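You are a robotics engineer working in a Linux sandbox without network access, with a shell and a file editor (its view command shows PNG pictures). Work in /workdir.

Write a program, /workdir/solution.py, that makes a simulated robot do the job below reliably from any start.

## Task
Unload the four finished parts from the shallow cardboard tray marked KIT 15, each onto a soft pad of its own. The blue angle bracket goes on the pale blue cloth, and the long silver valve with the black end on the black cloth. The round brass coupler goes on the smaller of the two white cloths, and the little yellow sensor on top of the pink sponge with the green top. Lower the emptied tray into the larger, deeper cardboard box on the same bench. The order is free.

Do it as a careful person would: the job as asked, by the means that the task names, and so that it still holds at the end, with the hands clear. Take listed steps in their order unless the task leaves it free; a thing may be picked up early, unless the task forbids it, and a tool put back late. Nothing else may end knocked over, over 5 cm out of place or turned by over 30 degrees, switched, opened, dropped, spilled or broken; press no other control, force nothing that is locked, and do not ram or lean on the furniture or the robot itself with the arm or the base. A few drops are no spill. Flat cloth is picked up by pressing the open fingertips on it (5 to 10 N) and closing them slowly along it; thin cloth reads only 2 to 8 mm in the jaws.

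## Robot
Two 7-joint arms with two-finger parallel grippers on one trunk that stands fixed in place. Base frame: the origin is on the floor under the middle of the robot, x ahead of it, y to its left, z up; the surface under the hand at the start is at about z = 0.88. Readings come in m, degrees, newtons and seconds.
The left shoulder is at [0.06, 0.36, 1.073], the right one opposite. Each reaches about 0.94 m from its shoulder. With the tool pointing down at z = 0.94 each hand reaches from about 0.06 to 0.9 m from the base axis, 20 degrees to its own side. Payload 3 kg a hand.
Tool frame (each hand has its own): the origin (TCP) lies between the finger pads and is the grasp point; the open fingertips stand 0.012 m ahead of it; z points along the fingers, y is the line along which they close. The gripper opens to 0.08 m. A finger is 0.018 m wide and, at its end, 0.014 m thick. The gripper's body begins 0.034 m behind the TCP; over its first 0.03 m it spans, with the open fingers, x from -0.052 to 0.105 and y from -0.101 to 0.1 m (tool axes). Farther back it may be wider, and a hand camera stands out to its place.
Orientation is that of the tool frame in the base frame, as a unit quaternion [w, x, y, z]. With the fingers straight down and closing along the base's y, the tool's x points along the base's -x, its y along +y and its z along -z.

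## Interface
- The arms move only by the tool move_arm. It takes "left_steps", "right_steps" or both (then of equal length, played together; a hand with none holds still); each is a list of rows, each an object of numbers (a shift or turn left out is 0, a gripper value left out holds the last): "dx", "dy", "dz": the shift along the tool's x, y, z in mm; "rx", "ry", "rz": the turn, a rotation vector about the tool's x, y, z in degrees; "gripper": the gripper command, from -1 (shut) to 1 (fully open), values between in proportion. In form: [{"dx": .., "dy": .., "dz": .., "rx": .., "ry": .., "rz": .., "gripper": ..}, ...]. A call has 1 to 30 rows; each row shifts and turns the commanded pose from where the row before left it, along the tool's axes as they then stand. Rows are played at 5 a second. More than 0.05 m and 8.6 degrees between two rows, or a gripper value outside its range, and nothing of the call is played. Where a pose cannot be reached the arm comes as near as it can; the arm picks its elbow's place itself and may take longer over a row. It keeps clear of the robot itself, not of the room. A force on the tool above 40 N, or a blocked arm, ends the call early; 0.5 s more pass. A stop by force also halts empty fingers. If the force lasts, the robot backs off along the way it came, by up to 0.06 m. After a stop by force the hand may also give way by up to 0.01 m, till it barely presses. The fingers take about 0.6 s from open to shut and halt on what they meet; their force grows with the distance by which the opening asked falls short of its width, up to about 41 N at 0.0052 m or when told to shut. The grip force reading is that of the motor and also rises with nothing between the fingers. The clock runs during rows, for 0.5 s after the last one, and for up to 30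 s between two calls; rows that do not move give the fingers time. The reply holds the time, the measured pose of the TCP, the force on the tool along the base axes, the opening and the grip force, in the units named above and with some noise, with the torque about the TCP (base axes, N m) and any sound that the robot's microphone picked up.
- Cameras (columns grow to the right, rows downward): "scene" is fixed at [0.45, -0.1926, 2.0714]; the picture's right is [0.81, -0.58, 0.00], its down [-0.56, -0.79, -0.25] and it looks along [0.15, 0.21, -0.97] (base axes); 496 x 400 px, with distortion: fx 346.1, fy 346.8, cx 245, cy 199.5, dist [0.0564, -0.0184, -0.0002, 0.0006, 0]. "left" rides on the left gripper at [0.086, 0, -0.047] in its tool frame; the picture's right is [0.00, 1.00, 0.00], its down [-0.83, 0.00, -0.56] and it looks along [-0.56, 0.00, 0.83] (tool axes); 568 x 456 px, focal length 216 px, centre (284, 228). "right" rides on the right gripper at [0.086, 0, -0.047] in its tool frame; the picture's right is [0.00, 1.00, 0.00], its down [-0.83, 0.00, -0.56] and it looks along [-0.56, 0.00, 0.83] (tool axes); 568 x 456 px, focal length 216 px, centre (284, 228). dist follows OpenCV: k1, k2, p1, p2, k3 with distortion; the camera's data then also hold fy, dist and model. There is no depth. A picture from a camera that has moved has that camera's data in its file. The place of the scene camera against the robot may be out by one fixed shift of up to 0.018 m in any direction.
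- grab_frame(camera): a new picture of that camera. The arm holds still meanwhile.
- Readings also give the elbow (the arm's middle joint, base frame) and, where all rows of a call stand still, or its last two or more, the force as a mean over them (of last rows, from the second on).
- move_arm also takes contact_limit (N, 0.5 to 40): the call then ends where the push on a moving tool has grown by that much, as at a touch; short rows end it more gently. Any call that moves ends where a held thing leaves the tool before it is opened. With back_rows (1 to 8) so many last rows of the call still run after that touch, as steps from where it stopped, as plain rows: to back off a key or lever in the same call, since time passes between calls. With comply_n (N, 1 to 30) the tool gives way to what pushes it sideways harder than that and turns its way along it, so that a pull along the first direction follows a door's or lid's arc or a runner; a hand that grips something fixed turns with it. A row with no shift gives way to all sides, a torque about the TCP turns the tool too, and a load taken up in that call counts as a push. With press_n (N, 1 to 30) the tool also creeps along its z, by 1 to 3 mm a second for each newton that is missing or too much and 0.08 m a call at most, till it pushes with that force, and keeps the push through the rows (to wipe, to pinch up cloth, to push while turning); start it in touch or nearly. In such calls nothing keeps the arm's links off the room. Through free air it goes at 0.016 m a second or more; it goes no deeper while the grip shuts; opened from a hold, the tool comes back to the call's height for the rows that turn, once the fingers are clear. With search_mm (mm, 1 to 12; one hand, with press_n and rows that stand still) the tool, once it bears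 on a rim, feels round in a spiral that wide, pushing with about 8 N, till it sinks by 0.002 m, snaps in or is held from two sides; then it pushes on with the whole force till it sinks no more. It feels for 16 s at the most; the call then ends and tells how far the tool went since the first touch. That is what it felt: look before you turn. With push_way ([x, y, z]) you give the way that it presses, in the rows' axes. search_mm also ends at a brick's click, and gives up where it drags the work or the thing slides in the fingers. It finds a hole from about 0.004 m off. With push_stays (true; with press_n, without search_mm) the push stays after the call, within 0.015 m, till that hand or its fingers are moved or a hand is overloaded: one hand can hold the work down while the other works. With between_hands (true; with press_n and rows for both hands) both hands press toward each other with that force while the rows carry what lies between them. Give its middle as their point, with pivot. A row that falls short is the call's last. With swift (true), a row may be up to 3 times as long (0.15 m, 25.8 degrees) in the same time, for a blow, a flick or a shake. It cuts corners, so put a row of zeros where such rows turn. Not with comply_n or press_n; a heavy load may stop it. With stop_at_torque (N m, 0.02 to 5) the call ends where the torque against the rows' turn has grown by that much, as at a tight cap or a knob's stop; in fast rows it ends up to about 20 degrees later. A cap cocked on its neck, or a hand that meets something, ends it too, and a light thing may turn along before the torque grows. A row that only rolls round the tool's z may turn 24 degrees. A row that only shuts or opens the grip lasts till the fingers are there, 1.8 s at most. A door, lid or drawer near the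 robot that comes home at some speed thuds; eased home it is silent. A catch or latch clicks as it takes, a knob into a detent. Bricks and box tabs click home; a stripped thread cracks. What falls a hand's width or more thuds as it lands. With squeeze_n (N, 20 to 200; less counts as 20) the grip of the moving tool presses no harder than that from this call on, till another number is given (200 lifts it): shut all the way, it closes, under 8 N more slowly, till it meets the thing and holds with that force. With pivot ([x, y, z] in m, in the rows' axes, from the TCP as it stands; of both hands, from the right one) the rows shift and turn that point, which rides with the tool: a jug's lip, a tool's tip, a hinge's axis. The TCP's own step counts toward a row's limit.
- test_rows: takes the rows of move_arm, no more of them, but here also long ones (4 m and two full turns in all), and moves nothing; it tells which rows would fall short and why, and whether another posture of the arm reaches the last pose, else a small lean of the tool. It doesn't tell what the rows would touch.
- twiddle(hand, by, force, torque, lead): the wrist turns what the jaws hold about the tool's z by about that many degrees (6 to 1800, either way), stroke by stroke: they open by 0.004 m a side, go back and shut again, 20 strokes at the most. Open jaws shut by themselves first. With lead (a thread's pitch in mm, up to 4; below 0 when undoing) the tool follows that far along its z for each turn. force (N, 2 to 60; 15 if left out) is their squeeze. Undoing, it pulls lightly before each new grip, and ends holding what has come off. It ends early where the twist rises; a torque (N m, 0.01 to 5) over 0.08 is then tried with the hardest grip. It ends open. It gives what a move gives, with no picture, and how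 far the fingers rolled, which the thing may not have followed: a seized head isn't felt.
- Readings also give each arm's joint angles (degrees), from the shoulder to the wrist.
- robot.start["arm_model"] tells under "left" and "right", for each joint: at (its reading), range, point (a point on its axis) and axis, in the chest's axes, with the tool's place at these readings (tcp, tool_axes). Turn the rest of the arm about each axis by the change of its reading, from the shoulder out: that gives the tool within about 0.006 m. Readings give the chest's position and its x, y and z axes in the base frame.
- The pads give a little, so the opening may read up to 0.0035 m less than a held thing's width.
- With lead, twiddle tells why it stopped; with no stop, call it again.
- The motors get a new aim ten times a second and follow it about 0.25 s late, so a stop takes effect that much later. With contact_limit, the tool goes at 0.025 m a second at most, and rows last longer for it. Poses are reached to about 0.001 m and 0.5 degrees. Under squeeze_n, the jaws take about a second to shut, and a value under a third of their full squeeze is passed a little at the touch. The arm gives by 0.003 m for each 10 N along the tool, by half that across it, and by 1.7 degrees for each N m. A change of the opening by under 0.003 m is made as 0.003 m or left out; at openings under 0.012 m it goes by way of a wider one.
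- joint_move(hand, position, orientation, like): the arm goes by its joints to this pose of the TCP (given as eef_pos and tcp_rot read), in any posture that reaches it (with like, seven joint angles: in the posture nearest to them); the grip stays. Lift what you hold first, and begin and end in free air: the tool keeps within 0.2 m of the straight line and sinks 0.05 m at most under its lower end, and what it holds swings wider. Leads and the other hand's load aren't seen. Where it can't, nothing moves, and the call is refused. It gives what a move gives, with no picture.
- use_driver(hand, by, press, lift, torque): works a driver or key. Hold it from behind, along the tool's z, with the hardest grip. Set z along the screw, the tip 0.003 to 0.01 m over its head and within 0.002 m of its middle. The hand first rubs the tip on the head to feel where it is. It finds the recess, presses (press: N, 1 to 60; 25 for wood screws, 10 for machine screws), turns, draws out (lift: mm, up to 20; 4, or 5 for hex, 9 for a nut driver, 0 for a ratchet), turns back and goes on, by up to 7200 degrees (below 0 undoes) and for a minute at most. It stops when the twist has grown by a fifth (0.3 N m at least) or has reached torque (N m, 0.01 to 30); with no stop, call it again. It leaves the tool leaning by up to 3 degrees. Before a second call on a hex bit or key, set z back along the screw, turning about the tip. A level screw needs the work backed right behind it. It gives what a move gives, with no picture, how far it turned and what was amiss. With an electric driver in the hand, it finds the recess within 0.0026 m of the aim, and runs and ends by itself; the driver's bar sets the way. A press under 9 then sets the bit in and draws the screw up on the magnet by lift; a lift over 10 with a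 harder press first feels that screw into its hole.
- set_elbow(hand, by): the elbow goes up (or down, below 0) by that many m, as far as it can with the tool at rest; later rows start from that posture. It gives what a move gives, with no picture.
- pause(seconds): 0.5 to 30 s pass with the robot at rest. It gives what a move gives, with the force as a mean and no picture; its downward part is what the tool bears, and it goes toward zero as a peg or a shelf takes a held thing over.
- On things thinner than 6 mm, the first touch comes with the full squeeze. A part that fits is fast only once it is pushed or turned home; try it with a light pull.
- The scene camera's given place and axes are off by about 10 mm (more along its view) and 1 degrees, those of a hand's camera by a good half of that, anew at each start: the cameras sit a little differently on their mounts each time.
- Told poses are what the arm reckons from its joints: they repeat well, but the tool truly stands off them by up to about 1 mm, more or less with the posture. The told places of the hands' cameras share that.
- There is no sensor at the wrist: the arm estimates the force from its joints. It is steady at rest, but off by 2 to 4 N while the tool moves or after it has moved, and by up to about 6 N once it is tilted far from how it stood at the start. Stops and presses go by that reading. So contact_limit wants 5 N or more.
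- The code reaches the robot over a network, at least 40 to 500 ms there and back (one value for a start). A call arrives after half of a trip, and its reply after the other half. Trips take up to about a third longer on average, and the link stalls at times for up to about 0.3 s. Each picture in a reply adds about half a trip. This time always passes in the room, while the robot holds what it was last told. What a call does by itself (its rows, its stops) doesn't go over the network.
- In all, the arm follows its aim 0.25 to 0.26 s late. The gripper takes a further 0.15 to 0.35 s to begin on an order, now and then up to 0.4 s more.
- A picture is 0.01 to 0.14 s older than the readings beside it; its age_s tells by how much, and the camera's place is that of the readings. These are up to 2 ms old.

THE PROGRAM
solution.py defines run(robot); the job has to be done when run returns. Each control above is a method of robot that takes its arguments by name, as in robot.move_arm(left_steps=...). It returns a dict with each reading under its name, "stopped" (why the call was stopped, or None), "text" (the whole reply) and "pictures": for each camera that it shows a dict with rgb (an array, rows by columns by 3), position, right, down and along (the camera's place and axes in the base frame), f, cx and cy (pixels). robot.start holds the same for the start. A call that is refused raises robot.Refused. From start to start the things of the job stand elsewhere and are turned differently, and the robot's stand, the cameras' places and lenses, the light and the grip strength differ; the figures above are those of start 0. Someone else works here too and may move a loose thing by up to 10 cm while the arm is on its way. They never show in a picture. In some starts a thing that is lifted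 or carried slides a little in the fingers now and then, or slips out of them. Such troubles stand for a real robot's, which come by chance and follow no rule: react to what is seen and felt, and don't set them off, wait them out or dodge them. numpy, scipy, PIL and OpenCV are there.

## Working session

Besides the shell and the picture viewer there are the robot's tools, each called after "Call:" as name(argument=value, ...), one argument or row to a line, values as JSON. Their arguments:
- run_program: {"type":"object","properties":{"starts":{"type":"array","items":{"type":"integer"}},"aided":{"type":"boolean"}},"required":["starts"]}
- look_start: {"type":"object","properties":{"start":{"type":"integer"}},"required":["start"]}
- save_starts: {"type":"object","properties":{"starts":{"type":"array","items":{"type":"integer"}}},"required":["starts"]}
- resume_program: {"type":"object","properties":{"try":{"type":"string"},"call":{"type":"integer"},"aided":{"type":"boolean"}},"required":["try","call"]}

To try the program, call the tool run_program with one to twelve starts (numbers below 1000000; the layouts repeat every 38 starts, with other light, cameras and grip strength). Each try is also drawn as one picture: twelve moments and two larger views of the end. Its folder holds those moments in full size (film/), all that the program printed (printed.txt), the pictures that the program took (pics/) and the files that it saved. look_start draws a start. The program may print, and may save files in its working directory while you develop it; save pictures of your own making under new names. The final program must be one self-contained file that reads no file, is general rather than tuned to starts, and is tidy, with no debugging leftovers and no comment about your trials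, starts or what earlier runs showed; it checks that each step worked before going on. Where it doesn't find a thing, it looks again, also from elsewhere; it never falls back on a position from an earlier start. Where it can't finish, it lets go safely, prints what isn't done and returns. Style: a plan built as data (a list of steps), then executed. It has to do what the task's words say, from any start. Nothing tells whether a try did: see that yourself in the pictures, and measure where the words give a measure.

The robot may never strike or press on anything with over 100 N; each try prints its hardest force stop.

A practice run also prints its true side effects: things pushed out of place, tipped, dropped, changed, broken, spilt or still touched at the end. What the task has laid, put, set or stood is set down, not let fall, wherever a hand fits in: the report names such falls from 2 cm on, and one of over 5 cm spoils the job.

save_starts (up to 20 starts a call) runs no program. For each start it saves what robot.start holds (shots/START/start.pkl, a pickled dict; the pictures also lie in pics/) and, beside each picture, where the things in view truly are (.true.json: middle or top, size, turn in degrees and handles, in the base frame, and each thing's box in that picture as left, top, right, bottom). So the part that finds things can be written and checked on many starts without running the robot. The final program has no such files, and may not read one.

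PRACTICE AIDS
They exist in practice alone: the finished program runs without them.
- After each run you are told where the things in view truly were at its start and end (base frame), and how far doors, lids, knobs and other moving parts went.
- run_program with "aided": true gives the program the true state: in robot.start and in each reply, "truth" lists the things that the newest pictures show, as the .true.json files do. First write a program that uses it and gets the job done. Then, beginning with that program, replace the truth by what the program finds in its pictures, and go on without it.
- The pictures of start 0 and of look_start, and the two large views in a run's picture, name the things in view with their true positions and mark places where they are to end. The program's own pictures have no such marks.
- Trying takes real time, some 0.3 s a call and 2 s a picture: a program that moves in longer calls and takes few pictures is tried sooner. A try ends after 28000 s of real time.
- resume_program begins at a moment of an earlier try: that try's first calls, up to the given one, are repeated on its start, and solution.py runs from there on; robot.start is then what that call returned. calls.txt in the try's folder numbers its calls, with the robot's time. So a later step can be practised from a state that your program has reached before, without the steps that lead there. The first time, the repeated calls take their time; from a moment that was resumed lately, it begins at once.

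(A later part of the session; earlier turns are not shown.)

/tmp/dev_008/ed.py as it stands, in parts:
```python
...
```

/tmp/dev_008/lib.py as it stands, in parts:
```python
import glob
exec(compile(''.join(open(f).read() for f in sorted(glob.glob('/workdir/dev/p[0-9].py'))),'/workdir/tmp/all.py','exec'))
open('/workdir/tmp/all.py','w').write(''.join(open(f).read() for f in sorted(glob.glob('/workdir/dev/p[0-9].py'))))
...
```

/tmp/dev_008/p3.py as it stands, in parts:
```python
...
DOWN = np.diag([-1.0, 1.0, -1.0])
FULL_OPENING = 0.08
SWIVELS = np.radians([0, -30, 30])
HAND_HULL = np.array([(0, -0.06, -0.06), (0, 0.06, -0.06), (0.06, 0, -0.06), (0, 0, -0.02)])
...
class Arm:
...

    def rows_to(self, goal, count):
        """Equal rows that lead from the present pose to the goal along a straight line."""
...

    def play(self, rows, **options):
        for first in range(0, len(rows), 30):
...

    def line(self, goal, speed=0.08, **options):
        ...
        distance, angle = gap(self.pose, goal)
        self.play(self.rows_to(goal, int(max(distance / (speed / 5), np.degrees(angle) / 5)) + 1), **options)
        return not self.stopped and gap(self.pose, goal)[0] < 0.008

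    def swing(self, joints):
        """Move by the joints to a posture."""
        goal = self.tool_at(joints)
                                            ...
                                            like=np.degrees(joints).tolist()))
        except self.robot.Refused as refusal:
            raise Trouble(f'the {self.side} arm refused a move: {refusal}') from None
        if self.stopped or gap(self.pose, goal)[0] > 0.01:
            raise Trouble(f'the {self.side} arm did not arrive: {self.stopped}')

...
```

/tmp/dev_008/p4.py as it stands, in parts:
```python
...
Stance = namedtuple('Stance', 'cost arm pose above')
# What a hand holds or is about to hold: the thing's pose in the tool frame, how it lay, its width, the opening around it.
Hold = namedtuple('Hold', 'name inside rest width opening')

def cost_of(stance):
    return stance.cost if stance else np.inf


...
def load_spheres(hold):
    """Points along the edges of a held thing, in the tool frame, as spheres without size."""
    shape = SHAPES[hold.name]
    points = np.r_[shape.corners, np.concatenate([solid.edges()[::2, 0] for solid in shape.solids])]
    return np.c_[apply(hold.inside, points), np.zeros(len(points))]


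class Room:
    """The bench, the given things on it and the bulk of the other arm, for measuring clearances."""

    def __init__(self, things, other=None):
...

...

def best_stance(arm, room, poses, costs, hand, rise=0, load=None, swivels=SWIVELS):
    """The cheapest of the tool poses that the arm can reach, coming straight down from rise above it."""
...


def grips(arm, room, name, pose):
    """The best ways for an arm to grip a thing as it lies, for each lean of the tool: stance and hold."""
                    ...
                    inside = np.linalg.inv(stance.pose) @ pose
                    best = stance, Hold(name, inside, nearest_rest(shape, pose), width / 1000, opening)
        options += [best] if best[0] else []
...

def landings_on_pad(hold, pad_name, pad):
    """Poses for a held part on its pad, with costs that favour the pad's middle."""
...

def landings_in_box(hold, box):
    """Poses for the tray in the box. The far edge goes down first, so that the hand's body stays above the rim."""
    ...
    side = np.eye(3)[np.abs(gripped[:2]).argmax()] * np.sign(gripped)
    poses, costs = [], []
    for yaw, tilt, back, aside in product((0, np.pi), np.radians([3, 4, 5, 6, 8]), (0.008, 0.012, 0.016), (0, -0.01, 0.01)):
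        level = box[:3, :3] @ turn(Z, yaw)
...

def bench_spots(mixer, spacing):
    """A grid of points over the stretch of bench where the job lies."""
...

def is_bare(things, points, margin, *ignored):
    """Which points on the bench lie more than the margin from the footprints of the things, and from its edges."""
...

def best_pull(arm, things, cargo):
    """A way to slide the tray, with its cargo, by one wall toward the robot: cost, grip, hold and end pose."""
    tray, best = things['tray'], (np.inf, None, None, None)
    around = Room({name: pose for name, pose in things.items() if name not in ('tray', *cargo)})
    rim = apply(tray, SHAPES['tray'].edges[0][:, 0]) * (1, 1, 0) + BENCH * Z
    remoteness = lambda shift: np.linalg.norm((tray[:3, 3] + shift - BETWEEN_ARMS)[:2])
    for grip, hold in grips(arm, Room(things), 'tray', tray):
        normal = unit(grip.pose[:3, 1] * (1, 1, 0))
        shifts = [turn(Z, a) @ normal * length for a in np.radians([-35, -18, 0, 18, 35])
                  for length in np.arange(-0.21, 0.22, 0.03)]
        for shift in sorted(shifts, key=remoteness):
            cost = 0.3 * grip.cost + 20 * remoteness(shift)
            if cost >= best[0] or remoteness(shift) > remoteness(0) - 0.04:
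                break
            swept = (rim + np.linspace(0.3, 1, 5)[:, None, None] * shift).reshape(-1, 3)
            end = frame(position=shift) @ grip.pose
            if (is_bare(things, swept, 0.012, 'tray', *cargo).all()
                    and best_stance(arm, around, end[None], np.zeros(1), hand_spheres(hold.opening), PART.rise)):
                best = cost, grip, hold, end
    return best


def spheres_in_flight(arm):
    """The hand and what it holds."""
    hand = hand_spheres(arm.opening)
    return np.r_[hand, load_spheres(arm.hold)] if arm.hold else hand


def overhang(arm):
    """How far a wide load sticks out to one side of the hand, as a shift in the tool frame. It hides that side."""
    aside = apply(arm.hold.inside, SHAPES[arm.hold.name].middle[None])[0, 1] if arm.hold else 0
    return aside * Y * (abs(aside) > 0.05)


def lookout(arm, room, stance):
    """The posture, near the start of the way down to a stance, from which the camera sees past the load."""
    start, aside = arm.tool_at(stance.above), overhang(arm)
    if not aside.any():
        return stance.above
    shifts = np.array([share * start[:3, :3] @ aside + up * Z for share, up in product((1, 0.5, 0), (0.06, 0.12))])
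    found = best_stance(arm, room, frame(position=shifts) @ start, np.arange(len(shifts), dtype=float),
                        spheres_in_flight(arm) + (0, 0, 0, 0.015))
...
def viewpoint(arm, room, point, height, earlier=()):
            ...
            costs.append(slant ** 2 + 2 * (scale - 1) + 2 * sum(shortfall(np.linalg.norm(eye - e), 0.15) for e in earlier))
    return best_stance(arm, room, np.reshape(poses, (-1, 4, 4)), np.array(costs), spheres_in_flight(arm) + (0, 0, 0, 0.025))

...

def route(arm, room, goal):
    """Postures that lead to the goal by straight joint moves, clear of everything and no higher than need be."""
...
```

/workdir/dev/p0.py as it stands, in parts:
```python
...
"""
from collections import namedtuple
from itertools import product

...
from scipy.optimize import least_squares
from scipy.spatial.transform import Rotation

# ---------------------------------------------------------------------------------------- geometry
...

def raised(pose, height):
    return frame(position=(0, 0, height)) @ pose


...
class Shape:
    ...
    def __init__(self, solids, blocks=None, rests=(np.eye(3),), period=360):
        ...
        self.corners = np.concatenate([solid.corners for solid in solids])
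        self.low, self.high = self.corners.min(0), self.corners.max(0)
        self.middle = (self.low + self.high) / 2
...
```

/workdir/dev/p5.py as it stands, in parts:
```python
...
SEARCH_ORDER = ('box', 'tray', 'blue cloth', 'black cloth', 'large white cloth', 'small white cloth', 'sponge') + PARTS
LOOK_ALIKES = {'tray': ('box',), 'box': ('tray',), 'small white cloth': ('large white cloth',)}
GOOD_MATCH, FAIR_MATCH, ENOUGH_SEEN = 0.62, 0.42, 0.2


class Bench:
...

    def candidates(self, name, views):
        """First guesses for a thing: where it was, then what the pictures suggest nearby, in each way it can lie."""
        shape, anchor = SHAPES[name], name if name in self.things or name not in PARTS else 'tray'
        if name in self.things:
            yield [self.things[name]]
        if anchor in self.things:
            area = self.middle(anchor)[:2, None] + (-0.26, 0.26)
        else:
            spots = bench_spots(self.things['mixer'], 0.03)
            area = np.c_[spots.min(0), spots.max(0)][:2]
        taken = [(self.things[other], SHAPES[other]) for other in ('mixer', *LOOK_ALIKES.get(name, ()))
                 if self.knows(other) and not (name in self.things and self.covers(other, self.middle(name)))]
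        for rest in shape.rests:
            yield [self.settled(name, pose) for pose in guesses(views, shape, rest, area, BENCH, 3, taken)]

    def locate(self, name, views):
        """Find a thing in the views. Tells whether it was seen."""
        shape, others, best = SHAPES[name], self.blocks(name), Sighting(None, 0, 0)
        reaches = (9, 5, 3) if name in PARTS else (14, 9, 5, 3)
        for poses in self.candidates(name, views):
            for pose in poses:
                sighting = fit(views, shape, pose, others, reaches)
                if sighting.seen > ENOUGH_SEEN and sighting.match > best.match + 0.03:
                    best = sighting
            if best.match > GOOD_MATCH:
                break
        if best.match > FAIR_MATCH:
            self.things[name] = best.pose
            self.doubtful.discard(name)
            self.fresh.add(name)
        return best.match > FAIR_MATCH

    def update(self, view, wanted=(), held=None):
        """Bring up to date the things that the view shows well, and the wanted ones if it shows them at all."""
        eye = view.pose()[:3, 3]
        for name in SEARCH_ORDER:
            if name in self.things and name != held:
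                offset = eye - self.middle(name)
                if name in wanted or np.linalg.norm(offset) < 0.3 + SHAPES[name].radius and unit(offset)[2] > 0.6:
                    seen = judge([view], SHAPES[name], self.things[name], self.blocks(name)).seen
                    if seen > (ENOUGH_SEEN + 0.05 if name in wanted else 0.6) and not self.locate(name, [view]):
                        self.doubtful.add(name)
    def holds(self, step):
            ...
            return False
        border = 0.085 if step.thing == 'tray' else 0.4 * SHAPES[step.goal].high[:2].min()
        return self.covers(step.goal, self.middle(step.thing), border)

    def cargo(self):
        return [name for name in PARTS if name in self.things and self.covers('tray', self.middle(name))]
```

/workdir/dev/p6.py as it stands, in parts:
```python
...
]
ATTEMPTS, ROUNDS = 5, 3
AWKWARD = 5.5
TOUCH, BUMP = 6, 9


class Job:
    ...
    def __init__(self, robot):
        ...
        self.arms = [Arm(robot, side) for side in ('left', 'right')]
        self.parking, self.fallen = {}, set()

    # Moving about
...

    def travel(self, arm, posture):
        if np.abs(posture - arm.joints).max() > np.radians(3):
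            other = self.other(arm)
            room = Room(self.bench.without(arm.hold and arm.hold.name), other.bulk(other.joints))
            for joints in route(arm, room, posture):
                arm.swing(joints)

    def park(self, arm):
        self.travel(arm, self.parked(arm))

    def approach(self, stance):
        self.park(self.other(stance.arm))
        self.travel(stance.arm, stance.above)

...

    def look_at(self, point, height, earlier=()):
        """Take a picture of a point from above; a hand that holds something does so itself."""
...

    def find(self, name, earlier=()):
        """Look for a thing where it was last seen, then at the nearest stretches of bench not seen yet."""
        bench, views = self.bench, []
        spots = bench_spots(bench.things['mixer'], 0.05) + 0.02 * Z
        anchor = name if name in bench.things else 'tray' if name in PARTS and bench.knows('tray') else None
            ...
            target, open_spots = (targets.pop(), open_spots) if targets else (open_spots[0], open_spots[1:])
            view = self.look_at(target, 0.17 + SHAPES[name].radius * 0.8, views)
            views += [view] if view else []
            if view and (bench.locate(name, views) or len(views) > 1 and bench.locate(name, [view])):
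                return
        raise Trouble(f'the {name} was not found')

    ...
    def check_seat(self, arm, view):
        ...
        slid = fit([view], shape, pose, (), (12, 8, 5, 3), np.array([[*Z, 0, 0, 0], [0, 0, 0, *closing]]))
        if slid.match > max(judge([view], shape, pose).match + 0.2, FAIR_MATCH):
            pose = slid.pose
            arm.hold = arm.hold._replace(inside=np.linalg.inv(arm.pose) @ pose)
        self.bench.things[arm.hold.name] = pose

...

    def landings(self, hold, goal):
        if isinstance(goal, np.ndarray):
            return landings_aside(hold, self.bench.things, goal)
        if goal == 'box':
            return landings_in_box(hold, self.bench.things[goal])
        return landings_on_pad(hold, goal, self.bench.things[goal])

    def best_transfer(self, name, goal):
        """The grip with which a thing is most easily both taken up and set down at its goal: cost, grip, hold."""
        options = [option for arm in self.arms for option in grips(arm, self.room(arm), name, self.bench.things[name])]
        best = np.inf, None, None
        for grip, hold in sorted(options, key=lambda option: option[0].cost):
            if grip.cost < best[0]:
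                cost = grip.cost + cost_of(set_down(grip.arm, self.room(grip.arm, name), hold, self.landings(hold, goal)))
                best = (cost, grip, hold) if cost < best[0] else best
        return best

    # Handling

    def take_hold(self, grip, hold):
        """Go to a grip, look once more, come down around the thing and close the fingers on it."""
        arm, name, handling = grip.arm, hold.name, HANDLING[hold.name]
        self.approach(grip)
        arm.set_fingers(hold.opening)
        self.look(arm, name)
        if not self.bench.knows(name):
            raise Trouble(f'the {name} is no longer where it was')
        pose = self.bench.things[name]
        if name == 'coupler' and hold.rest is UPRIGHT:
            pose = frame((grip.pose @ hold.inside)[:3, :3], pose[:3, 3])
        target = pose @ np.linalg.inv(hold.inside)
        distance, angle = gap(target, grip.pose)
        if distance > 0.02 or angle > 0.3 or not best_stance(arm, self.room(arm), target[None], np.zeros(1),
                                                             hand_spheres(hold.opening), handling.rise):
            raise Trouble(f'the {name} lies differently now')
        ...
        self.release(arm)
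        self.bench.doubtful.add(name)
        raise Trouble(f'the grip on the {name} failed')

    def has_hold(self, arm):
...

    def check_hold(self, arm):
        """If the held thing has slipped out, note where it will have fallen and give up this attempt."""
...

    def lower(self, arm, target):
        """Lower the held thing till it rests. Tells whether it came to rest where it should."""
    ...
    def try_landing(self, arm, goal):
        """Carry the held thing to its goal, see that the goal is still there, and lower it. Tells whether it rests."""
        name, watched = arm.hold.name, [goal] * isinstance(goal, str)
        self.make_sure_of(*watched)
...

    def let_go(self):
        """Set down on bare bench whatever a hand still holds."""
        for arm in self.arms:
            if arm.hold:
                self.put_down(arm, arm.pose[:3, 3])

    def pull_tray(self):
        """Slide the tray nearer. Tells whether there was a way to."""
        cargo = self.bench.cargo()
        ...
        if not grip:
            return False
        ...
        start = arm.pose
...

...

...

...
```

```bash
cd /workdir; cat > /tmp/e.py <<'E'
import sys; sys.path.insert(0,'/workdir/dev')
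from ed import *
sub('p0.py',"from collections import namedtuple\n","from collections import Counter, namedtuple\n")
sub('p0.py',"from scipy.spatial.transform import Rotation\n","from scipy.sparse.csgraph import dijkstra\nfrom scipy.spatial.distance import cdist\nfrom scipy.spatial.transform import Rotation\n")
sub('p0.py',"""def raised(pose, height):
    return frame(position=(0, 0, height)) @ pose
""","""def moved(pose, shift):
    return frame(position=shift) @ pose


def raised(pose, height):
    return moved(pose, (0, 0, height))
""")
# arm
between('p3.py',"    def rows_to(","    def play(",'''    def rows_through(self, poses):
        """Rows that lead from the present pose through the given ones."""
        steps = np.linalg.inv(np.r_[self.pose[None], poses[:-1]]) @ poses
        values = np.c_[1000 * steps[:, :3, 3], np.degrees(Rotation.from_matrix(steps[:, :3, :3]).as_rotvec())]
        return [dict(zip(('dx', 'dy', 'dz', 'rx', 'ry', 'rz'), row)) for row in values.tolist()]

''')
between('p3.py',"        self.play(self.rows_to(","        return not self.stopped and gap",'''        shares = np.linspace(0, 1, int(max(distance / (speed / 5), np.degrees(angle) / 5)) + 2)[1:, None]
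        spin = Rotation.from_matrix(goal[:3, :3] @ self.pose[:3, :3].T).as_rotvec()
        poses = frame(Rotation.from_rotvec(shares * spin).as_matrix() @ self.pose[:3, :3],
                      self.pose[:3, 3] + shares * (goal - self.pose)[:3, 3])
        self.play(self.rows_through(poses), **options)
''')
between('p3.py',"        except self.robot.Refused as refusal","        if self.stopped or gap",'''        except self.robot.Refused:
            way = np.linspace(self.joints, joints, int(np.degrees(np.abs(joints - self.joints).sum()) / 2.5) + 2)
            self.play(self.rows_through(self.tool_at(way[1:])))
''')
sub('p3.py','"""Move by the joints to a posture."""','"""Move by the joints to a posture; if that is refused, lead the tool along the same way."""')
# planning
between('p4.py',"# What a hand holds","\n\ndef cost_of","""# What a hand holds or is about to hold: the thing's pose in the tool frame and where it lay, its width there,
# and the opening that goes around it.
Hold = namedtuple('Hold', 'name inside origin width opening')
RANDOM = np.random.default_rng(0)
""")
sub('p4.py',"Hold(name, inside, nearest_rest(shape, pose), width / 1000, opening)","Hold(name, inside, pose, width / 1000, opening)")
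between('p4.py',"def best_stance(","def grips(",'''def stances(arm, room, poses, costs, rise):
    """The stances in which the arm reaches the tool poses from rise above them, clear of everything, cheapest first."""
    index, swivels = np.tile(np.arange(len(poses)), len(SWIVELS)), np.repeat(SWIVELS, len(poses))
    low, reached = arm.solve(poses[index], arm.first_guess(poses[index], swivels))
    index, low = index[reached], low[reached]
    if len(index):
        above, reached = arm.solve(raised(poses[index], rise), low, 8)
        free = np.minimum(room.arm_clearance(arm, low), room.arm_clearance(arm, above))
        totals = costs[index] + 3 * shortfall(free, 0.04) + arm.strain(above) + 0.04 * np.abs(above - arm.joints).sum(1)
        usable = reached & (free > 0.003) & (np.abs(above - low).max(1) < 0.7)
        yield from (Stance(totals[k], arm, poses[index[k]], above[k]) for k in totals.argsort() if usable[k])


def best_stance(arm, room, poses, costs, hand, rise=0, load=None):
    """The cheapest of the tool poses that the arm can reach, with room for the hand and its load on the way down."""
    poses, costs, best = np.reshape(poses, (-1, 4, 4)), np.array(costs, float), None
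    order = costs.argsort()
    order = order[np.linalg.norm(poses[order, :3, 3] - WRIST * poses[order, :3, 2] - arm.shoulder, axis=1) < REACH]
    for batch in (order[first:first + 100] for first in range(0, len(order), 100)):
        if costs[batch[0]] >= cost_of(best):
            break
        batch = batch[room.tool_clearance(poses[batch], hand) > 0.001]
        for stance in stances(arm, room, poses[batch], costs[batch], rise) if len(batch) else ():
            if stance.cost >= cost_of(best):
                break
            way = moved(stance.pose, np.linspace(0, rise, 6)[:, None] * Z)
            clear = room.tool_clearance(way, hand).min()
            if load is not None:
                clear = min(clear, room.tool_clearance(raised(way, 0.008), load).min())
            cost = stance.cost + 3 * shortfall(clear, 0.007)
            if clear > 0.001 and cost < cost_of(best):
                best = stance._replace(cost=cost)
    return best


''')
sub('p3.py',"FULL_OPENING = 0.08\n","FULL_OPENING, WRIST, REACH = 0.08, 0.207, 0.81\n")
between('p4.py',"def landings_on_pad(","def landings_in_box(",'''def attitudes(hold):
    """Rotations in which a held thing may touch down, each with a cost: as it lay, or tipped a little between the pads."""
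    rest = nearest_rest(SHAPES[hold.name], hold.origin)
    return [(rest @ turn(hold.inside[1, :3], np.radians(tilt)), (tilt / 3) ** 2) for tilt in (0, -4, 4, -8, 8)]


def landings_on_pad(hold, pad_name, pad):
    """Poses for a held part on its pad, with costs that favour the pad's middle."""
    shape, high, landings = SHAPES[hold.name], SHAPES[pad_name].high, []
    shifts = [np.zeros(3)] + [turn(Z, angle) @ X * share * high[:2].min()
                              for share in (0.2, 0.4, 0.6) for angle in np.radians([90, 140, 180, 220, 270])]
    for (rotation, cost), yaw, shift in product(attitudes(hold), heading(pad) + np.radians(range(0, 360, 15)), shifts):
        pose = shape.lying(turn(Z, yaw) @ rotation, *(pad[:3, 3] + shift)[:2], BENCH + high[2])
        border = (high - np.abs((apply(pose, shape.corners) - pad[:3, 3]) @ pad[:3, :3]))[:, :2].min()
        offset = np.linalg.norm(shift) / high[:2].min()
        if border > 0:
            landings.append((pose, cost + (offset / 0.3) ** 2 + 1.5 * shortfall(border, 0.015)))
    return landings


''')
between('p4.py',"    poses, costs = [], []\n    for yaw, tilt, back","def bench_spots(",'''    landings = []
    for yaw, tilt, back, aside in product((0, np.pi), np.radians([3, 4, 5, 6, 8]), (0.008, 0.012, 0.016), (0, -0.01, 0.01)):
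        level = box[:3, :3] @ turn(Z, yaw)
        x, y, _ = box[:3, 3] + level @ (aside * np.cross(Z, side) - back * side)
        landings.append((SHAPES['tray'].lying(level @ turn(np.cross(side, Z), tilt), x, y, BENCH + SHEET),
                         (2 * gripped @ side * tilt / 0.025) ** 2 + (aside / 0.02) ** 2 + ((back - 0.012) / 0.01) ** 2))
    return landings


def landings_aside(hold, things):
    """Poses for a held thing on bare bench, with costs that favour places which both arms reach well."""
    shape = SHAPES[hold.name]
    spots = bench_spots(things['mixer'], 0.04)
    margins = [(shape.radius + 0.05, 0), (shape.radius + 0.015, 2)]
    return [(shape.lying(turn(Z, yaw) @ attitudes(hold)[0][0], x, y, BENCH), cost + 10 * np.hypot(x - BETWEEN_ARMS[0], y))
            for margin, cost in margins for x, y, _ in spots[is_bare(things, spots, margin, hold.name)]
            for yaw in np.radians(range(0, 360, 30))]


def set_down(arm, room, hold, landings):
    poses = np.reshape([pose for pose, _ in landings], (-1, 4, 4)) @ np.linalg.inv(hold.inside)
    return best_stance(arm, room, poses, [cost for _, cost in landings], hand_spheres(hold.opening),
                       HANDLING[hold.name].rise, load_spheres(hold))


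''')
between('p4.py',"def best_pull(","def spheres_in_flight(",'''def best_pull(arm, things, cargo):
    """A way to slide the tray, with its cargo, by one wall toward the robot."""
    tray, best = things['tray'], None
    around = Room({name: pose for name, pose in things.items() if name not in ('tray', *cargo)})
    rim = apply(tray, SHAPES['tray'].edges[0][:, 0]) * (1, 1, 0) + BENCH * Z

    def remoteness(shift):
        return np.linalg.norm((tray[:3, 3] + shift - BETWEEN_ARMS)[:2])

    for grip, hold in grips(arm, Room(things), 'tray', tray):
        normal = unit(grip.pose[:3, 1] * (1, 1, 0))
        shifts = [turn(Z, a) @ normal * length for a in np.radians([-35, -18, 0, 18, 35])
                  for length in np.arange(-0.21, 0.22, 0.03)]
        for shift in sorted(shifts, key=remoteness):
            cost = 0.3 * grip.cost + 20 * remoteness(shift)
            if cost >= cost_of(best) or remoteness(shift) > remoteness(0) - 0.04:
                break
            swept = (rim + np.linspace(0.3, 1, 5)[:, None, None] * shift).reshape(-1, 3)
            if (is_bare(things, swept, 0.012, 'tray', *cargo).all()
                    and best_stance(arm, around, moved(grip.pose, shift), [0], hand_spheres(hold.opening), PART.rise)):
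                best = Slide(cost, grip, hold, shift)
    return best


def best_drag(arm, things, name):
    """A way to slide a hemmed-in part into the open, with the shut fingertips pressed on its top."""
    shape, pose, hand = SHAPES[name], things[name], hand_spheres(0)
    around = Room({other: place for other, place in things.items() if other != name})
    poses, costs = [], []
    for block, yaw, lean in product(shape.blocks, np.radians(range(0, 360, 30)), np.radians([0, 15, -15, 30])):
        corners = apply(pose, block.corners)
        poses.append(frame(turn(Z, heading(pose) + yaw) @ DOWN @ turn(Y, lean), (*corners.mean(0)[:2], corners[:, 2].max() + 0.02)))
        costs.append(30 * np.linalg.norm(block.centre - shape.middle) + (lean / 0.3) ** 2)
    press = best_stance(arm, Room(things), poses, costs, hand, PART.rise)
    if not press:
        return None
    outline = apply(pose, shape.edge_points)
    outline[:, 2] = outline[:, 2].min() + 0.004
    shifts = np.array([turn(Z, a) @ X * length for a in np.radians(range(0, 360, 20)) for length in (0.02, 0.035, 0.05)])
    costs = 10 * np.linalg.norm(shifts, axis=1) - 100 * around.clearance(outline + shifts[:, None] + 0.033 * Z, 0)
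    for cost, shift in sorted(zip(costs, shifts), key=lambda option: option[0]):
        way = np.linspace(0, 1, 6)[:, None] * shift
        free = around.clearance(outline + way[:, None], 0)
        if (free[1:].min() > min(free[0], 0.002) and around.tool_clearance(moved(press.pose, way - 0.008 * Z), hand).min() > -0.001
                and best_stance(arm, around, moved(press.pose, shift), [0], hand, PART.rise)):
            return Slide(press.cost + cost, press, None, shift)
    return None


''')
sub('p4.py',"RANDOM = ","# A way to slide a thing: the stance in which it is touched, the hold if it is gripped, and the shift.\nSlide = namedtuple('Slide', 'cost stance hold shift')\nRANDOM = ")
between('p4.py',"    shape = SHAPES[hold.name]\n    points = np.r_[shape.corners","\n\nclass Room","""    points = apply(hold.inside, SHAPES[hold.name].edge_points)
    return np.c_[points, np.zeros(len(points))]
""")
sub('p0.py',"        self.low, self.high = self.corners","        self.edge_points = np.concatenate([self.corners] + [edges[::2, 0] for edges in self.edges])\n        self.low, self.high = self.corners")
sub('p4.py',"frame(position=shifts) @ start, np.arange(len(shifts), dtype=float),","moved(start, shifts), range(len(shifts)),")
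sub('p4.py',"np.reshape(poses, (-1, 4, 4)), np.array(costs), spheres_in_flight","poses, costs, spheres_in_flight")
between('p4.py',"def route(",None,'''def waypoints(arm, goal, count=400):
    """Random postures around the straight way to the goal, with the tool turned as it is on that way."""
    spread = np.linspace(0.12, 1, count)[:, None]
    seeds = arm.joints + RANDOM.choice([0, 0.25, 0.5, 0.75, 1], (count, 1)) * (goal - arm.joints)
    shifts = 0.32 * spread * RANDOM.uniform((-1, -1, -0.4), 1, (count, 3))
    poses = moved(arm.tool_at(seeds), np.maximum(shifts, (-1, -1, 0)))
    seeds[:, 2:3] += RANDOM.choice([0, 0, -0.8, 0.8], (count, 1)) * spread
    postures, reached = arm.solve(poses, seeds)
    return postures[reached & (np.abs(postures - seeds).max(1) < 1.5)]


def route(arm, room, goal, shunned=()):
    """Postures that lead to the goal by straight joint moves, clear of everything and no higher than need be.

    The TCP passes over none of the shunned things. None if no such way is found."""
    spheres = spheres_in_flight(arm)

    def clearances(joints):
        tool = arm.tool_at(joints)
        return np.column_stack([room.arm_clearance(arm, joints), room.tool_clearance(tool, spheres)]
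                               + [distance_from(shape, pose, tool[:, :3, 3]) - 0.03 for shape, pose in shunned])

    def is_clear(one, other):
        return (clearances(np.linspace(one, other, int(np.abs(other - one).sum() / 0.1) + 3)) > needed).all()

    nodes = np.array([arm.joints, goal])
    needed = np.minimum(clearances(nodes).min(0) - 0.003, 0.018)
    if is_clear(*nodes):
        return [goal]
    nodes = np.r_[nodes, waypoints(arm, goal)]
    nodes = nodes[(clearances(nodes) > 0.02).all(1) | (np.arange(len(nodes)) < 2)]
    places = arm.tool_at(nodes)[:, :3, 3]
    heights = places[:, 2] - BENCH
    lengths, checked = cdist(places, places) + 0.05 * cdist(nodes, nodes) + (heights + heights[:, None]) / 2 + 0.1, set()
    for _ in range(600):
        onward, path = dijkstra(lengths, indices=1, return_predecessors=True)[1], [0]
        while path[-1] not in (1, -9999):
            path.append(onward[path[-1]])
        if path[-1] != 1:
            break
        for leg in sorted(set(zip(path, path[1:])) - checked, key=min):
            if not is_clear(*nodes[list(leg)]):
                lengths[leg] = lengths[leg[::-1]] = 0
                break
            checked.add(leg)
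        else:
            return list(nodes[path[1:]])
    return None
''')
between('p4.py',"def is_bare(","def best_pull(",'''def distance_from(shape, pose, points):
    """How far points lie, in plan, from the footprint of a thing that stands upright."""
    outside = np.abs(apply(np.linalg.inv(pose), points) - shape.middle) - (shape.high - shape.middle)
    return np.linalg.norm(np.maximum(outside[:, :2], 0), axis=1)


def is_bare(things, points, margin, *ignored):
    """Which points on the bench lie more than the margin from the things, and from its edges."""
    local = apply(np.linalg.inv(things['mixer']), points)
    bare = (local[:, 0] > margin - 0.4) & (local[:, 0] < 0.32 - margin) & (local[:, 1] < 1.15 - margin)
    for name, pose in things.items():
        if name not in ignored:
            bare &= distance_from(SHAPES[name], pose, points) > margin
    return bare


''')
sub('p4.py','''    """How far points lie, in plan, from the footprint of a thing that stands upright."""
    outside = np.abs(apply(np.linalg.inv(pose), points) - shape.middle) - (shape.high - shape.middle)
    return np.linalg.norm(np.maximum(outside[:, :2], 0), axis=1)
''','''    """How far points lie from a thing, or from the space over it."""
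    level = points * (1, 1, 0) + apply(pose, shape.middle[None]) * Z
    outside = np.abs(apply(np.linalg.inv(pose), level) - shape.middle) - (shape.high - shape.middle)
    return np.linalg.norm(np.maximum(outside, 0), axis=1)
''')
# bench
sub('p5.py',"GOOD_MATCH, FAIR_MATCH, ENOUGH_SEEN = 0.62, 0.42, 0.2\n","""# How well an outline has to match, and how much of it has to show, to tell that a thing is still in its place,
# that it is in a new place, and that there is no need to try other places.
STILL_THERE, ELSEWHERE, CERTAIN = Sighting(None, 0.36, 0.2), Sighting(None, 0.47, 0.35), Sighting(None, 0.64, 0.2)
""")
between('p5.py',"    def candidates(","    def update(",'''    def candidates(self, name, views):
        """First guesses for a thing from the pictures, near where it was, in each way it can lie."""
        shape, anchor = SHAPES[name], name if name in self.things or name not in PARTS else 'tray'
        if anchor in self.things:
            area = self.middle(anchor)[:2, None] + (-0.26, 0.26)
        else:
            spots = bench_spots(self.things['mixer'], 0.03)
            area = np.c_[spots.min(0), spots.max(0)][:2]
        taken = [(self.things[other], SHAPES[other]) for other in ('mixer', *LOOK_ALIKES.get(name, ()))
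                 if self.knows(other) and not (name in self.things and self.covers(other, self.middle(name)))]
        return [self.settled(name, pose) for rest in shape.rests for pose in guesses(views, shape, rest, area, BENCH, 3, taken)]

    def is_possible(self, name, pose):
        """Whether a pose is on the bench and, for a part, not within another part."""
        middle = apply(pose, SHAPES[name].middle[None])
        rivals = [other for other in PARTS if name in PARTS and other != name and self.knows(other)]
        return is_bare({other: self.things[other] for other in ('mixer', *rivals)}, middle, 0.003)[0]

    def locate(self, name, views):
        """Find a thing in the views. Tells whether it was seen."""
        shape, others, before, best = SHAPES[name], self.blocks(name), self.things.get(name), None
        reaches = (9, 5, 3) if name in PARTS else (14, 9, 5, 3)
        bar = ELSEWHERE.match + 0.1 * (name not in PARTS)
        if before is not None:
            sighting = fit(views, shape, before, others, reaches)
            stayed = gap(before, sighting.pose)[0] < 0.012 and self.knows(name)
            if sighting.seen > STILL_THERE.seen and sighting.match > (STILL_THERE.match if stayed else bar):
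                best, bar = sighting, max(bar, sighting.match + 0.1 * stayed)
        if not (best and best.match > CERTAIN.match and stayed):
            for guess in self.candidates(name, views):
                sighting = fit(views, shape, guess, others, reaches)
                if sighting.seen > ELSEWHERE.seen and sighting.match > bar and self.is_possible(name, sighting.pose):
                    best, bar = sighting, sighting.match + 0.03
        if best:
            self.things[name] = best.pose
            self.doubtful.discard(name)
            self.fresh.add(name)
        return bool(best)

''')
sub('p5.py',"seen > (ENOUGH_SEEN + 0.05 if","seen > (STILL_THERE.seen + 0.05 if")
sub('p5.py',"0.4 * SHAPES[step.goal]","0.3 * SHAPES[step.goal]")
# job
sub('p6.py',"ATTEMPTS, ROUNDS = 5, 3\nAWKWARD = 5.5\nTOUCH, BUMP = 6, 9\n","""ATTEMPTS, ROUNDS = 5, 4
# Costs: of a move that is worth making easier first, and of setting a thing aside to grip it anew.
AWKWARD, DETOUR = 5.5, 20
# Forces (N): of a light press, of a touch, and of something in the way.
PRESS, TOUCH, BUMP = 4, 6, 9

# A thing's way to a goal: the grip and the hold with which it is carried.
Transfer = namedtuple('Transfer', 'cost grip hold goal')
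""")
sub('p6.py',"        self.parking, self.fallen = {}, set()\n","        self.parking, self.fallen, self.missed_grips, self.detours, self.eyes = {}, set(), [], Counter(), {}\n")
between('p6.py',"    def travel(","    def park(",'''    def travel(self, arm, posture):
        """Move to a posture. If there is a way round, a part is not carried over what it could be lost in."""
        if np.abs(posture - arm.joints).max() > np.radians(3):
            other, held = self.other(arm), arm.hold and arm.hold.name
            room = Room(self.bench.without(held), other.bulk(other.joints))
            shunned = [(SHAPES[name], self.bench.things[name]) for name in ('box', 'mixer') if held in PARTS]
            way = route(arm, room, posture, shunned) or route(arm, room, posture)
            if not way:
                raise Trouble(f'the {arm.side} arm has no clear way')
            for joints in way:
                arm.swing(joints)

''')
between('p6.py',"    def look_at(","    def find(",'''    def look_at(self, point, height, eyes=()):
        """Take a picture of a point from above, away from the given places; a hand that holds something does so itself."""
        arms = [arm for arm in self.arms if arm.hold] or self.arms
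        stance = min((viewpoint(arm, self.room(arm), point, height, eyes) for arm in arms), key=self.effort)
        if not stance:
            return None
        self.approach(stance)
        if not stance.arm.hold and stance.arm.opening < FULL_OPENING - 0.005:
            stance.arm.set_fingers(FULL_OPENING)
        return self.look(stance.arm)

''')
sub('p6.py',"        bench, views = self.bench, []\n","        bench, views, eyes = self.bench, [], self.eyes.setdefault(name, [])\n")
sub('p6.py',"""SHAPES[name].radius * 0.8, views)
            views += [view] if view else []
            if view and (bench.locate(name, views) or len(views) > 1 and bench.locate(name, [view])):
                return
""","""SHAPES[name].radius * 0.8, eyes[-4:])
            if view:
                views.append(view)
                eyes.append(view.pose()[:3, 3])
                if bench.locate(name, views) or len(views) > 1 and bench.locate(name, [view]):
                    return
""")
sub('p6.py',"max(judge([view], shape, pose).match + 0.2, FAIR_MATCH)","max(judge([view], shape, pose).match + 0.25, ELSEWHERE.match)")
between('p6.py',"    def landings(","    # Handling",'''    def best_transfer(self, name, goal):
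        """The grip with which a thing is most easily both taken up and set down: at its goal or, failing that, aside."""
        options = [(grip._replace(cost=grip.cost + self.bad_luck(grip)), hold) for arm in self.arms
                   for grip, hold in grips(arm, self.room(arm), name, self.bench.things[name])]
        best = None
        for place, extra in [(goal, 0)] + [(ASIDE, DETOUR)] * (self.detours[name] < 2):
            for grip, hold in sorted(options, key=lambda option: option[0].cost):
                if grip.cost + extra < cost_of(best):
                    landing = set_down(grip.arm, self.room(grip.arm, name), hold, self.bench.landings(hold, place))
                    if grip.cost + extra + cost_of(landing) < cost_of(best):
                        best = Transfer(grip.cost + extra + landing.cost, grip, hold, place)
        return best

    def bad_luck(self, grip):
        """A cost for trying a grip again that has failed."""
        return 1.5 * sum(distance < 0.015 and angle < 0.15 for distance, angle in map(gap, self.missed_grips, [grip.pose] * 99))

    def cost_after(self, slide, names, step):
        """What a step's transfer would cost once the named things have been slid."""
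        before = self.bench.things
        self.bench.things = {name: moved(pose, slide.shift * (name in names)) for name, pose in before.items()}
        cost, self.bench.things = cost_of(self.best_transfer(*step)), before
        return cost

''')
sub('p6.py','''        return 1.5 * sum(distance < 0.015 and angle < 0.15 for distance, angle in map(gap, self.missed_grips, [grip.pose] * 99))''',
'''        return 1.5 * sum(np.abs(grip.pose - pose)[:3, 3].max() < 0.015 and gap(grip.pose, pose)[1] < 0.15 for pose in self.missed_grips)''')
sub('p5.py',"    def cargo(self):",'''    def landings(self, hold, goal):
        """Poses in which a held thing may be set down at a goal, each with a cost."""
        if goal in (ASIDE, BACK):
            return landings_aside(hold, self.things) + [(hold.origin, -DETOUR)] * (goal == BACK)
        if goal == 'box':
            return landings_in_box(hold, self.things[goal])
        return landings_on_pad(hold, goal, self.things[goal])

    def cargo(self):'''.replace('-DETOUR','-5'))
sub('p5.py',"LOOK_ALIKES = ","# Goals that are no things: any bare place within good reach, and the place that a thing was taken from.\nASIDE, BACK = 'bench', 'place it came from'\nLOOK_ALIKES = ")
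sub('p6.py',"if name == 'coupler' and hold.rest is UPRIGHT:","if name == 'coupler' and min(abs(pose[2, 2]), abs(hold.origin[2, 2])) > 0.9 and pose[2, 2] * hold.origin[2, 2] > 0:")
sub('p6.py',"frame((grip.pose @ hold.inside)[:3, :3], pose[:3, 3])","frame(hold.origin[:3, :3], pose[:3, 3])")
sub('p6.py',"if name == 'coupler' and min(abs(pose[2, 2]), abs(hold.origin[2, 2])) > 0.9 and pose[2, 2] * hold.origin[2, 2] > 0:","if name == 'coupler' and pose[2, 2] * hold.origin[2, 2] > 0.9:")
sub('p6.py',"self.room(arm), target[None], np.zeros(1),\n                                                             hand_spheres","self.room(arm), target, [0],\n                                                             hand_spheres")
sub('p6.py',"hold._replace(inside=np.linalg.inv(arm.pose) @ pose)\n            if self","hold._replace(inside=np.linalg.inv(arm.pose) @ pose, origin=pose)\n            if self")
sub('p6.py',"        self.bench.doubtful.add(name)\n        raise Trouble(f'the grip on","        self.bench.doubtful.add(name)\n        self.missed_grips.append(target)\n        raise Trouble(f'the grip on")
sub('p6.py',"[goal] * isinstance(goal, str)","[goal] * (goal in SHAPES)")
sub('p6.py',"self.landings(hold, goal))\n        if not stance","self.bench.landings(hold, goal))\n        if not stance")
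between('p6.py',"    def let_go(","    def carry_out(",'''    def let_go(self):
        """Put back whatever a hand still holds; if there is no way to, lower it onto what lies below."""
        for arm in self.arms:
            try:
                if arm.hold:
                    self.put_down(arm, BACK)
            except Trouble as trouble:
                print(trouble)
            if arm.hold:
                arm.line(raised(arm.pose, BENCH - arm.pose[2, 3]), contact_limit=TOUCH)
                self.lose(arm)

    def drag(self, slide, names):
        """Slide a part with the shut fingertips pressed on its top."""
        arm, press = slide.stance.arm, slide.stance.pose
        self.approach(slide.stance)
        arm.set_fingers(0)
        arm.line(raised(press, 0.025))
        arm.line(raised(press, -0.018), speed=0.02, contact_limit=TOUCH)
        touched = arm.stopped and arm.pose[2, 3] < press[2, 3] + 0.003
        if touched:
            arm.line(moved(arm.pose, slide.shift), speed=0.02, press_n=PRESS)
        arm.line(raised(arm.pose, PART.rise))
        self.note_slide(names, slide.shift * bool(touched))

    def pull(self, slide, names):
        """Slide the tray by one of its walls."""
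        arm = self.take_hold(slide.stance, slide.hold)
        start = arm.pose[:3, 3]
        arm.line(moved(arm.pose, slide.shift), contact_limit=20)
        shift = arm.pose[:3, 3] - start
        self.release(arm)
        self.note_slide(names, shift)

    def note_slide(self, names, shift):
        for name in names:
            self.bench.things[name] = self.bench.settled(name, moved(self.bench.things[name], shift))
        self.bench.doubtful.add(names[0])

    def ease(self, step, cost):
        """Slide the step's thing, or the tray with it, if that makes its transfer cheaper. Tells whether it did."""
        things, cargo = self.bench.things, self.bench.cargo()
        ways = [(self.pull, ['tray', *cargo], best_pull, cargo)] * (step.thing in ('tray', *cargo))
        ways += [(self.drag, [step.thing], best_drag, step.thing)] * (step.thing in PARTS and cost > DETOUR)
        options = []
        for act, names, search, what in ways:
            slide = min((search(arm, things, what) for arm in self.arms), key=cost_of)
            options += [(self.cost_after(slide, names, step), act, slide, names)] if slide else []
        if options:
            after, act, slide, names = min(options, key=lambda option: option[0])
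            if after < cost - 1 or cost == np.inf and self.detours[step.thing] < 2:
                self.detours[step.thing] += after == np.inf
                act(slide, names)
                return True
        return False

    def move(self, step):
        """Carry a thing to its goal or, where no arm can do that well in one go, make it easier first."""
        transfer = self.best_transfer(*step)
        if cost_of(transfer) > AWKWARD and self.ease(step, cost_of(transfer)):
            return
        if not transfer:
            self.bench.doubtful.add(step.thing)
            raise Trouble(f'there is no way to carry the {step.thing} to the {step.goal}')
        arm = self.take_hold(transfer.grip, transfer.hold)
        self.bench.fresh.clear()
        arm.line(raised(arm.pose, HANDLING[step.thing].rise))
        self.check_hold(arm)
        self.put_down(arm, transfer.goal)
        self.detours[step.thing] += transfer.goal == ASIDE
        self.look(arm, step.thing)

''')
between('p6.py',"    def check_hold(","    def lower(",'''    def lose(self, arm):
        """Give up a hold, and note where the thing is to be looked for."""
        name = arm.hold.name
        self.bench.things[name] = self.bench.settled(name, arm.pose @ arm.hold.inside)
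        self.bench.doubtful.add(name)
        self.release(arm)

    def check_hold(self, arm):
        """If the held thing has slipped out, give up this attempt."""
        if arm.stopped:
            arm.read(self.robot.pause(seconds=0.7))
        if not self.has_hold(arm):
            name = arm.hold.name
            self.fallen.add(name)
            self.lose(arm)
            raise Trouble(f'the {name} slipped out of the fingers')

''')
sub('p6.py',"self.transfer(*step)","self.move(step)")
sub('p6.py',"self.make_sure_of(step.thing, step.goal)","self.make_sure_of('tray', step.thing, step.goal)" )
E
python /tmp/e.py && python -c "
import sys; sys.path.insert(0,'dev')
import lib" && sed -n '/def carry_out/,$p' dev/p6.py
```

```text
    def carry_out(self, step):
        """Do a step, unless it is done. A thing that fell onto its goal is taken up and set down properly."""
        for attempt in range(ATTEMPTS + 1):
            try:
                self.let_go()
                self.make_sure_of('tray', step.thing, step.goal)
                done = self.bench.holds(step) and (step.thing not in self.fallen or attempt > 2)
                if done or attempt == ATTEMPTS or step.thing == 'tray' and self.bench.cargo():
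                    return
                self.move(step)
            except Trouble as trouble:
                print(trouble)

    def inspect(self, step):
        """Look at a finished step once more from above, unless it has been seen since the last move."""
        if self.bench.holds(step) and not self.bench.fresh.issuperset(step):
            view = self.look_at(self.bench.middle(step.goal) + 0.04 * Z, 0.13 + SHAPES[step.goal].radius * 0.8)
            if view:
                self.bench.update(view, step)

    def withdraw(self):
        self.let_go()
        for arm in self.arms:
            self.park(arm)


def run(robot):
    job = Job(robot)
    try:
        job.survey()
        for _ in range(ROUNDS):
            for step in PLAN:
                job.carry_out(step)
            for step in reversed(PLAN):
                job.inspect(step)
            if all(map(job.bench.holds, PLAN)):
                break
    except Trouble as trouble:
        print(trouble)
    if 'mixer' in job.bench.things:
        try:
            job.withdraw()
        except Trouble as trouble:
            print(trouble)
    for step in PLAN:
        print(f'{"done" if job.bench.holds(step) else "NOT done"}: {step.thing} to the {step.goal}')
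```

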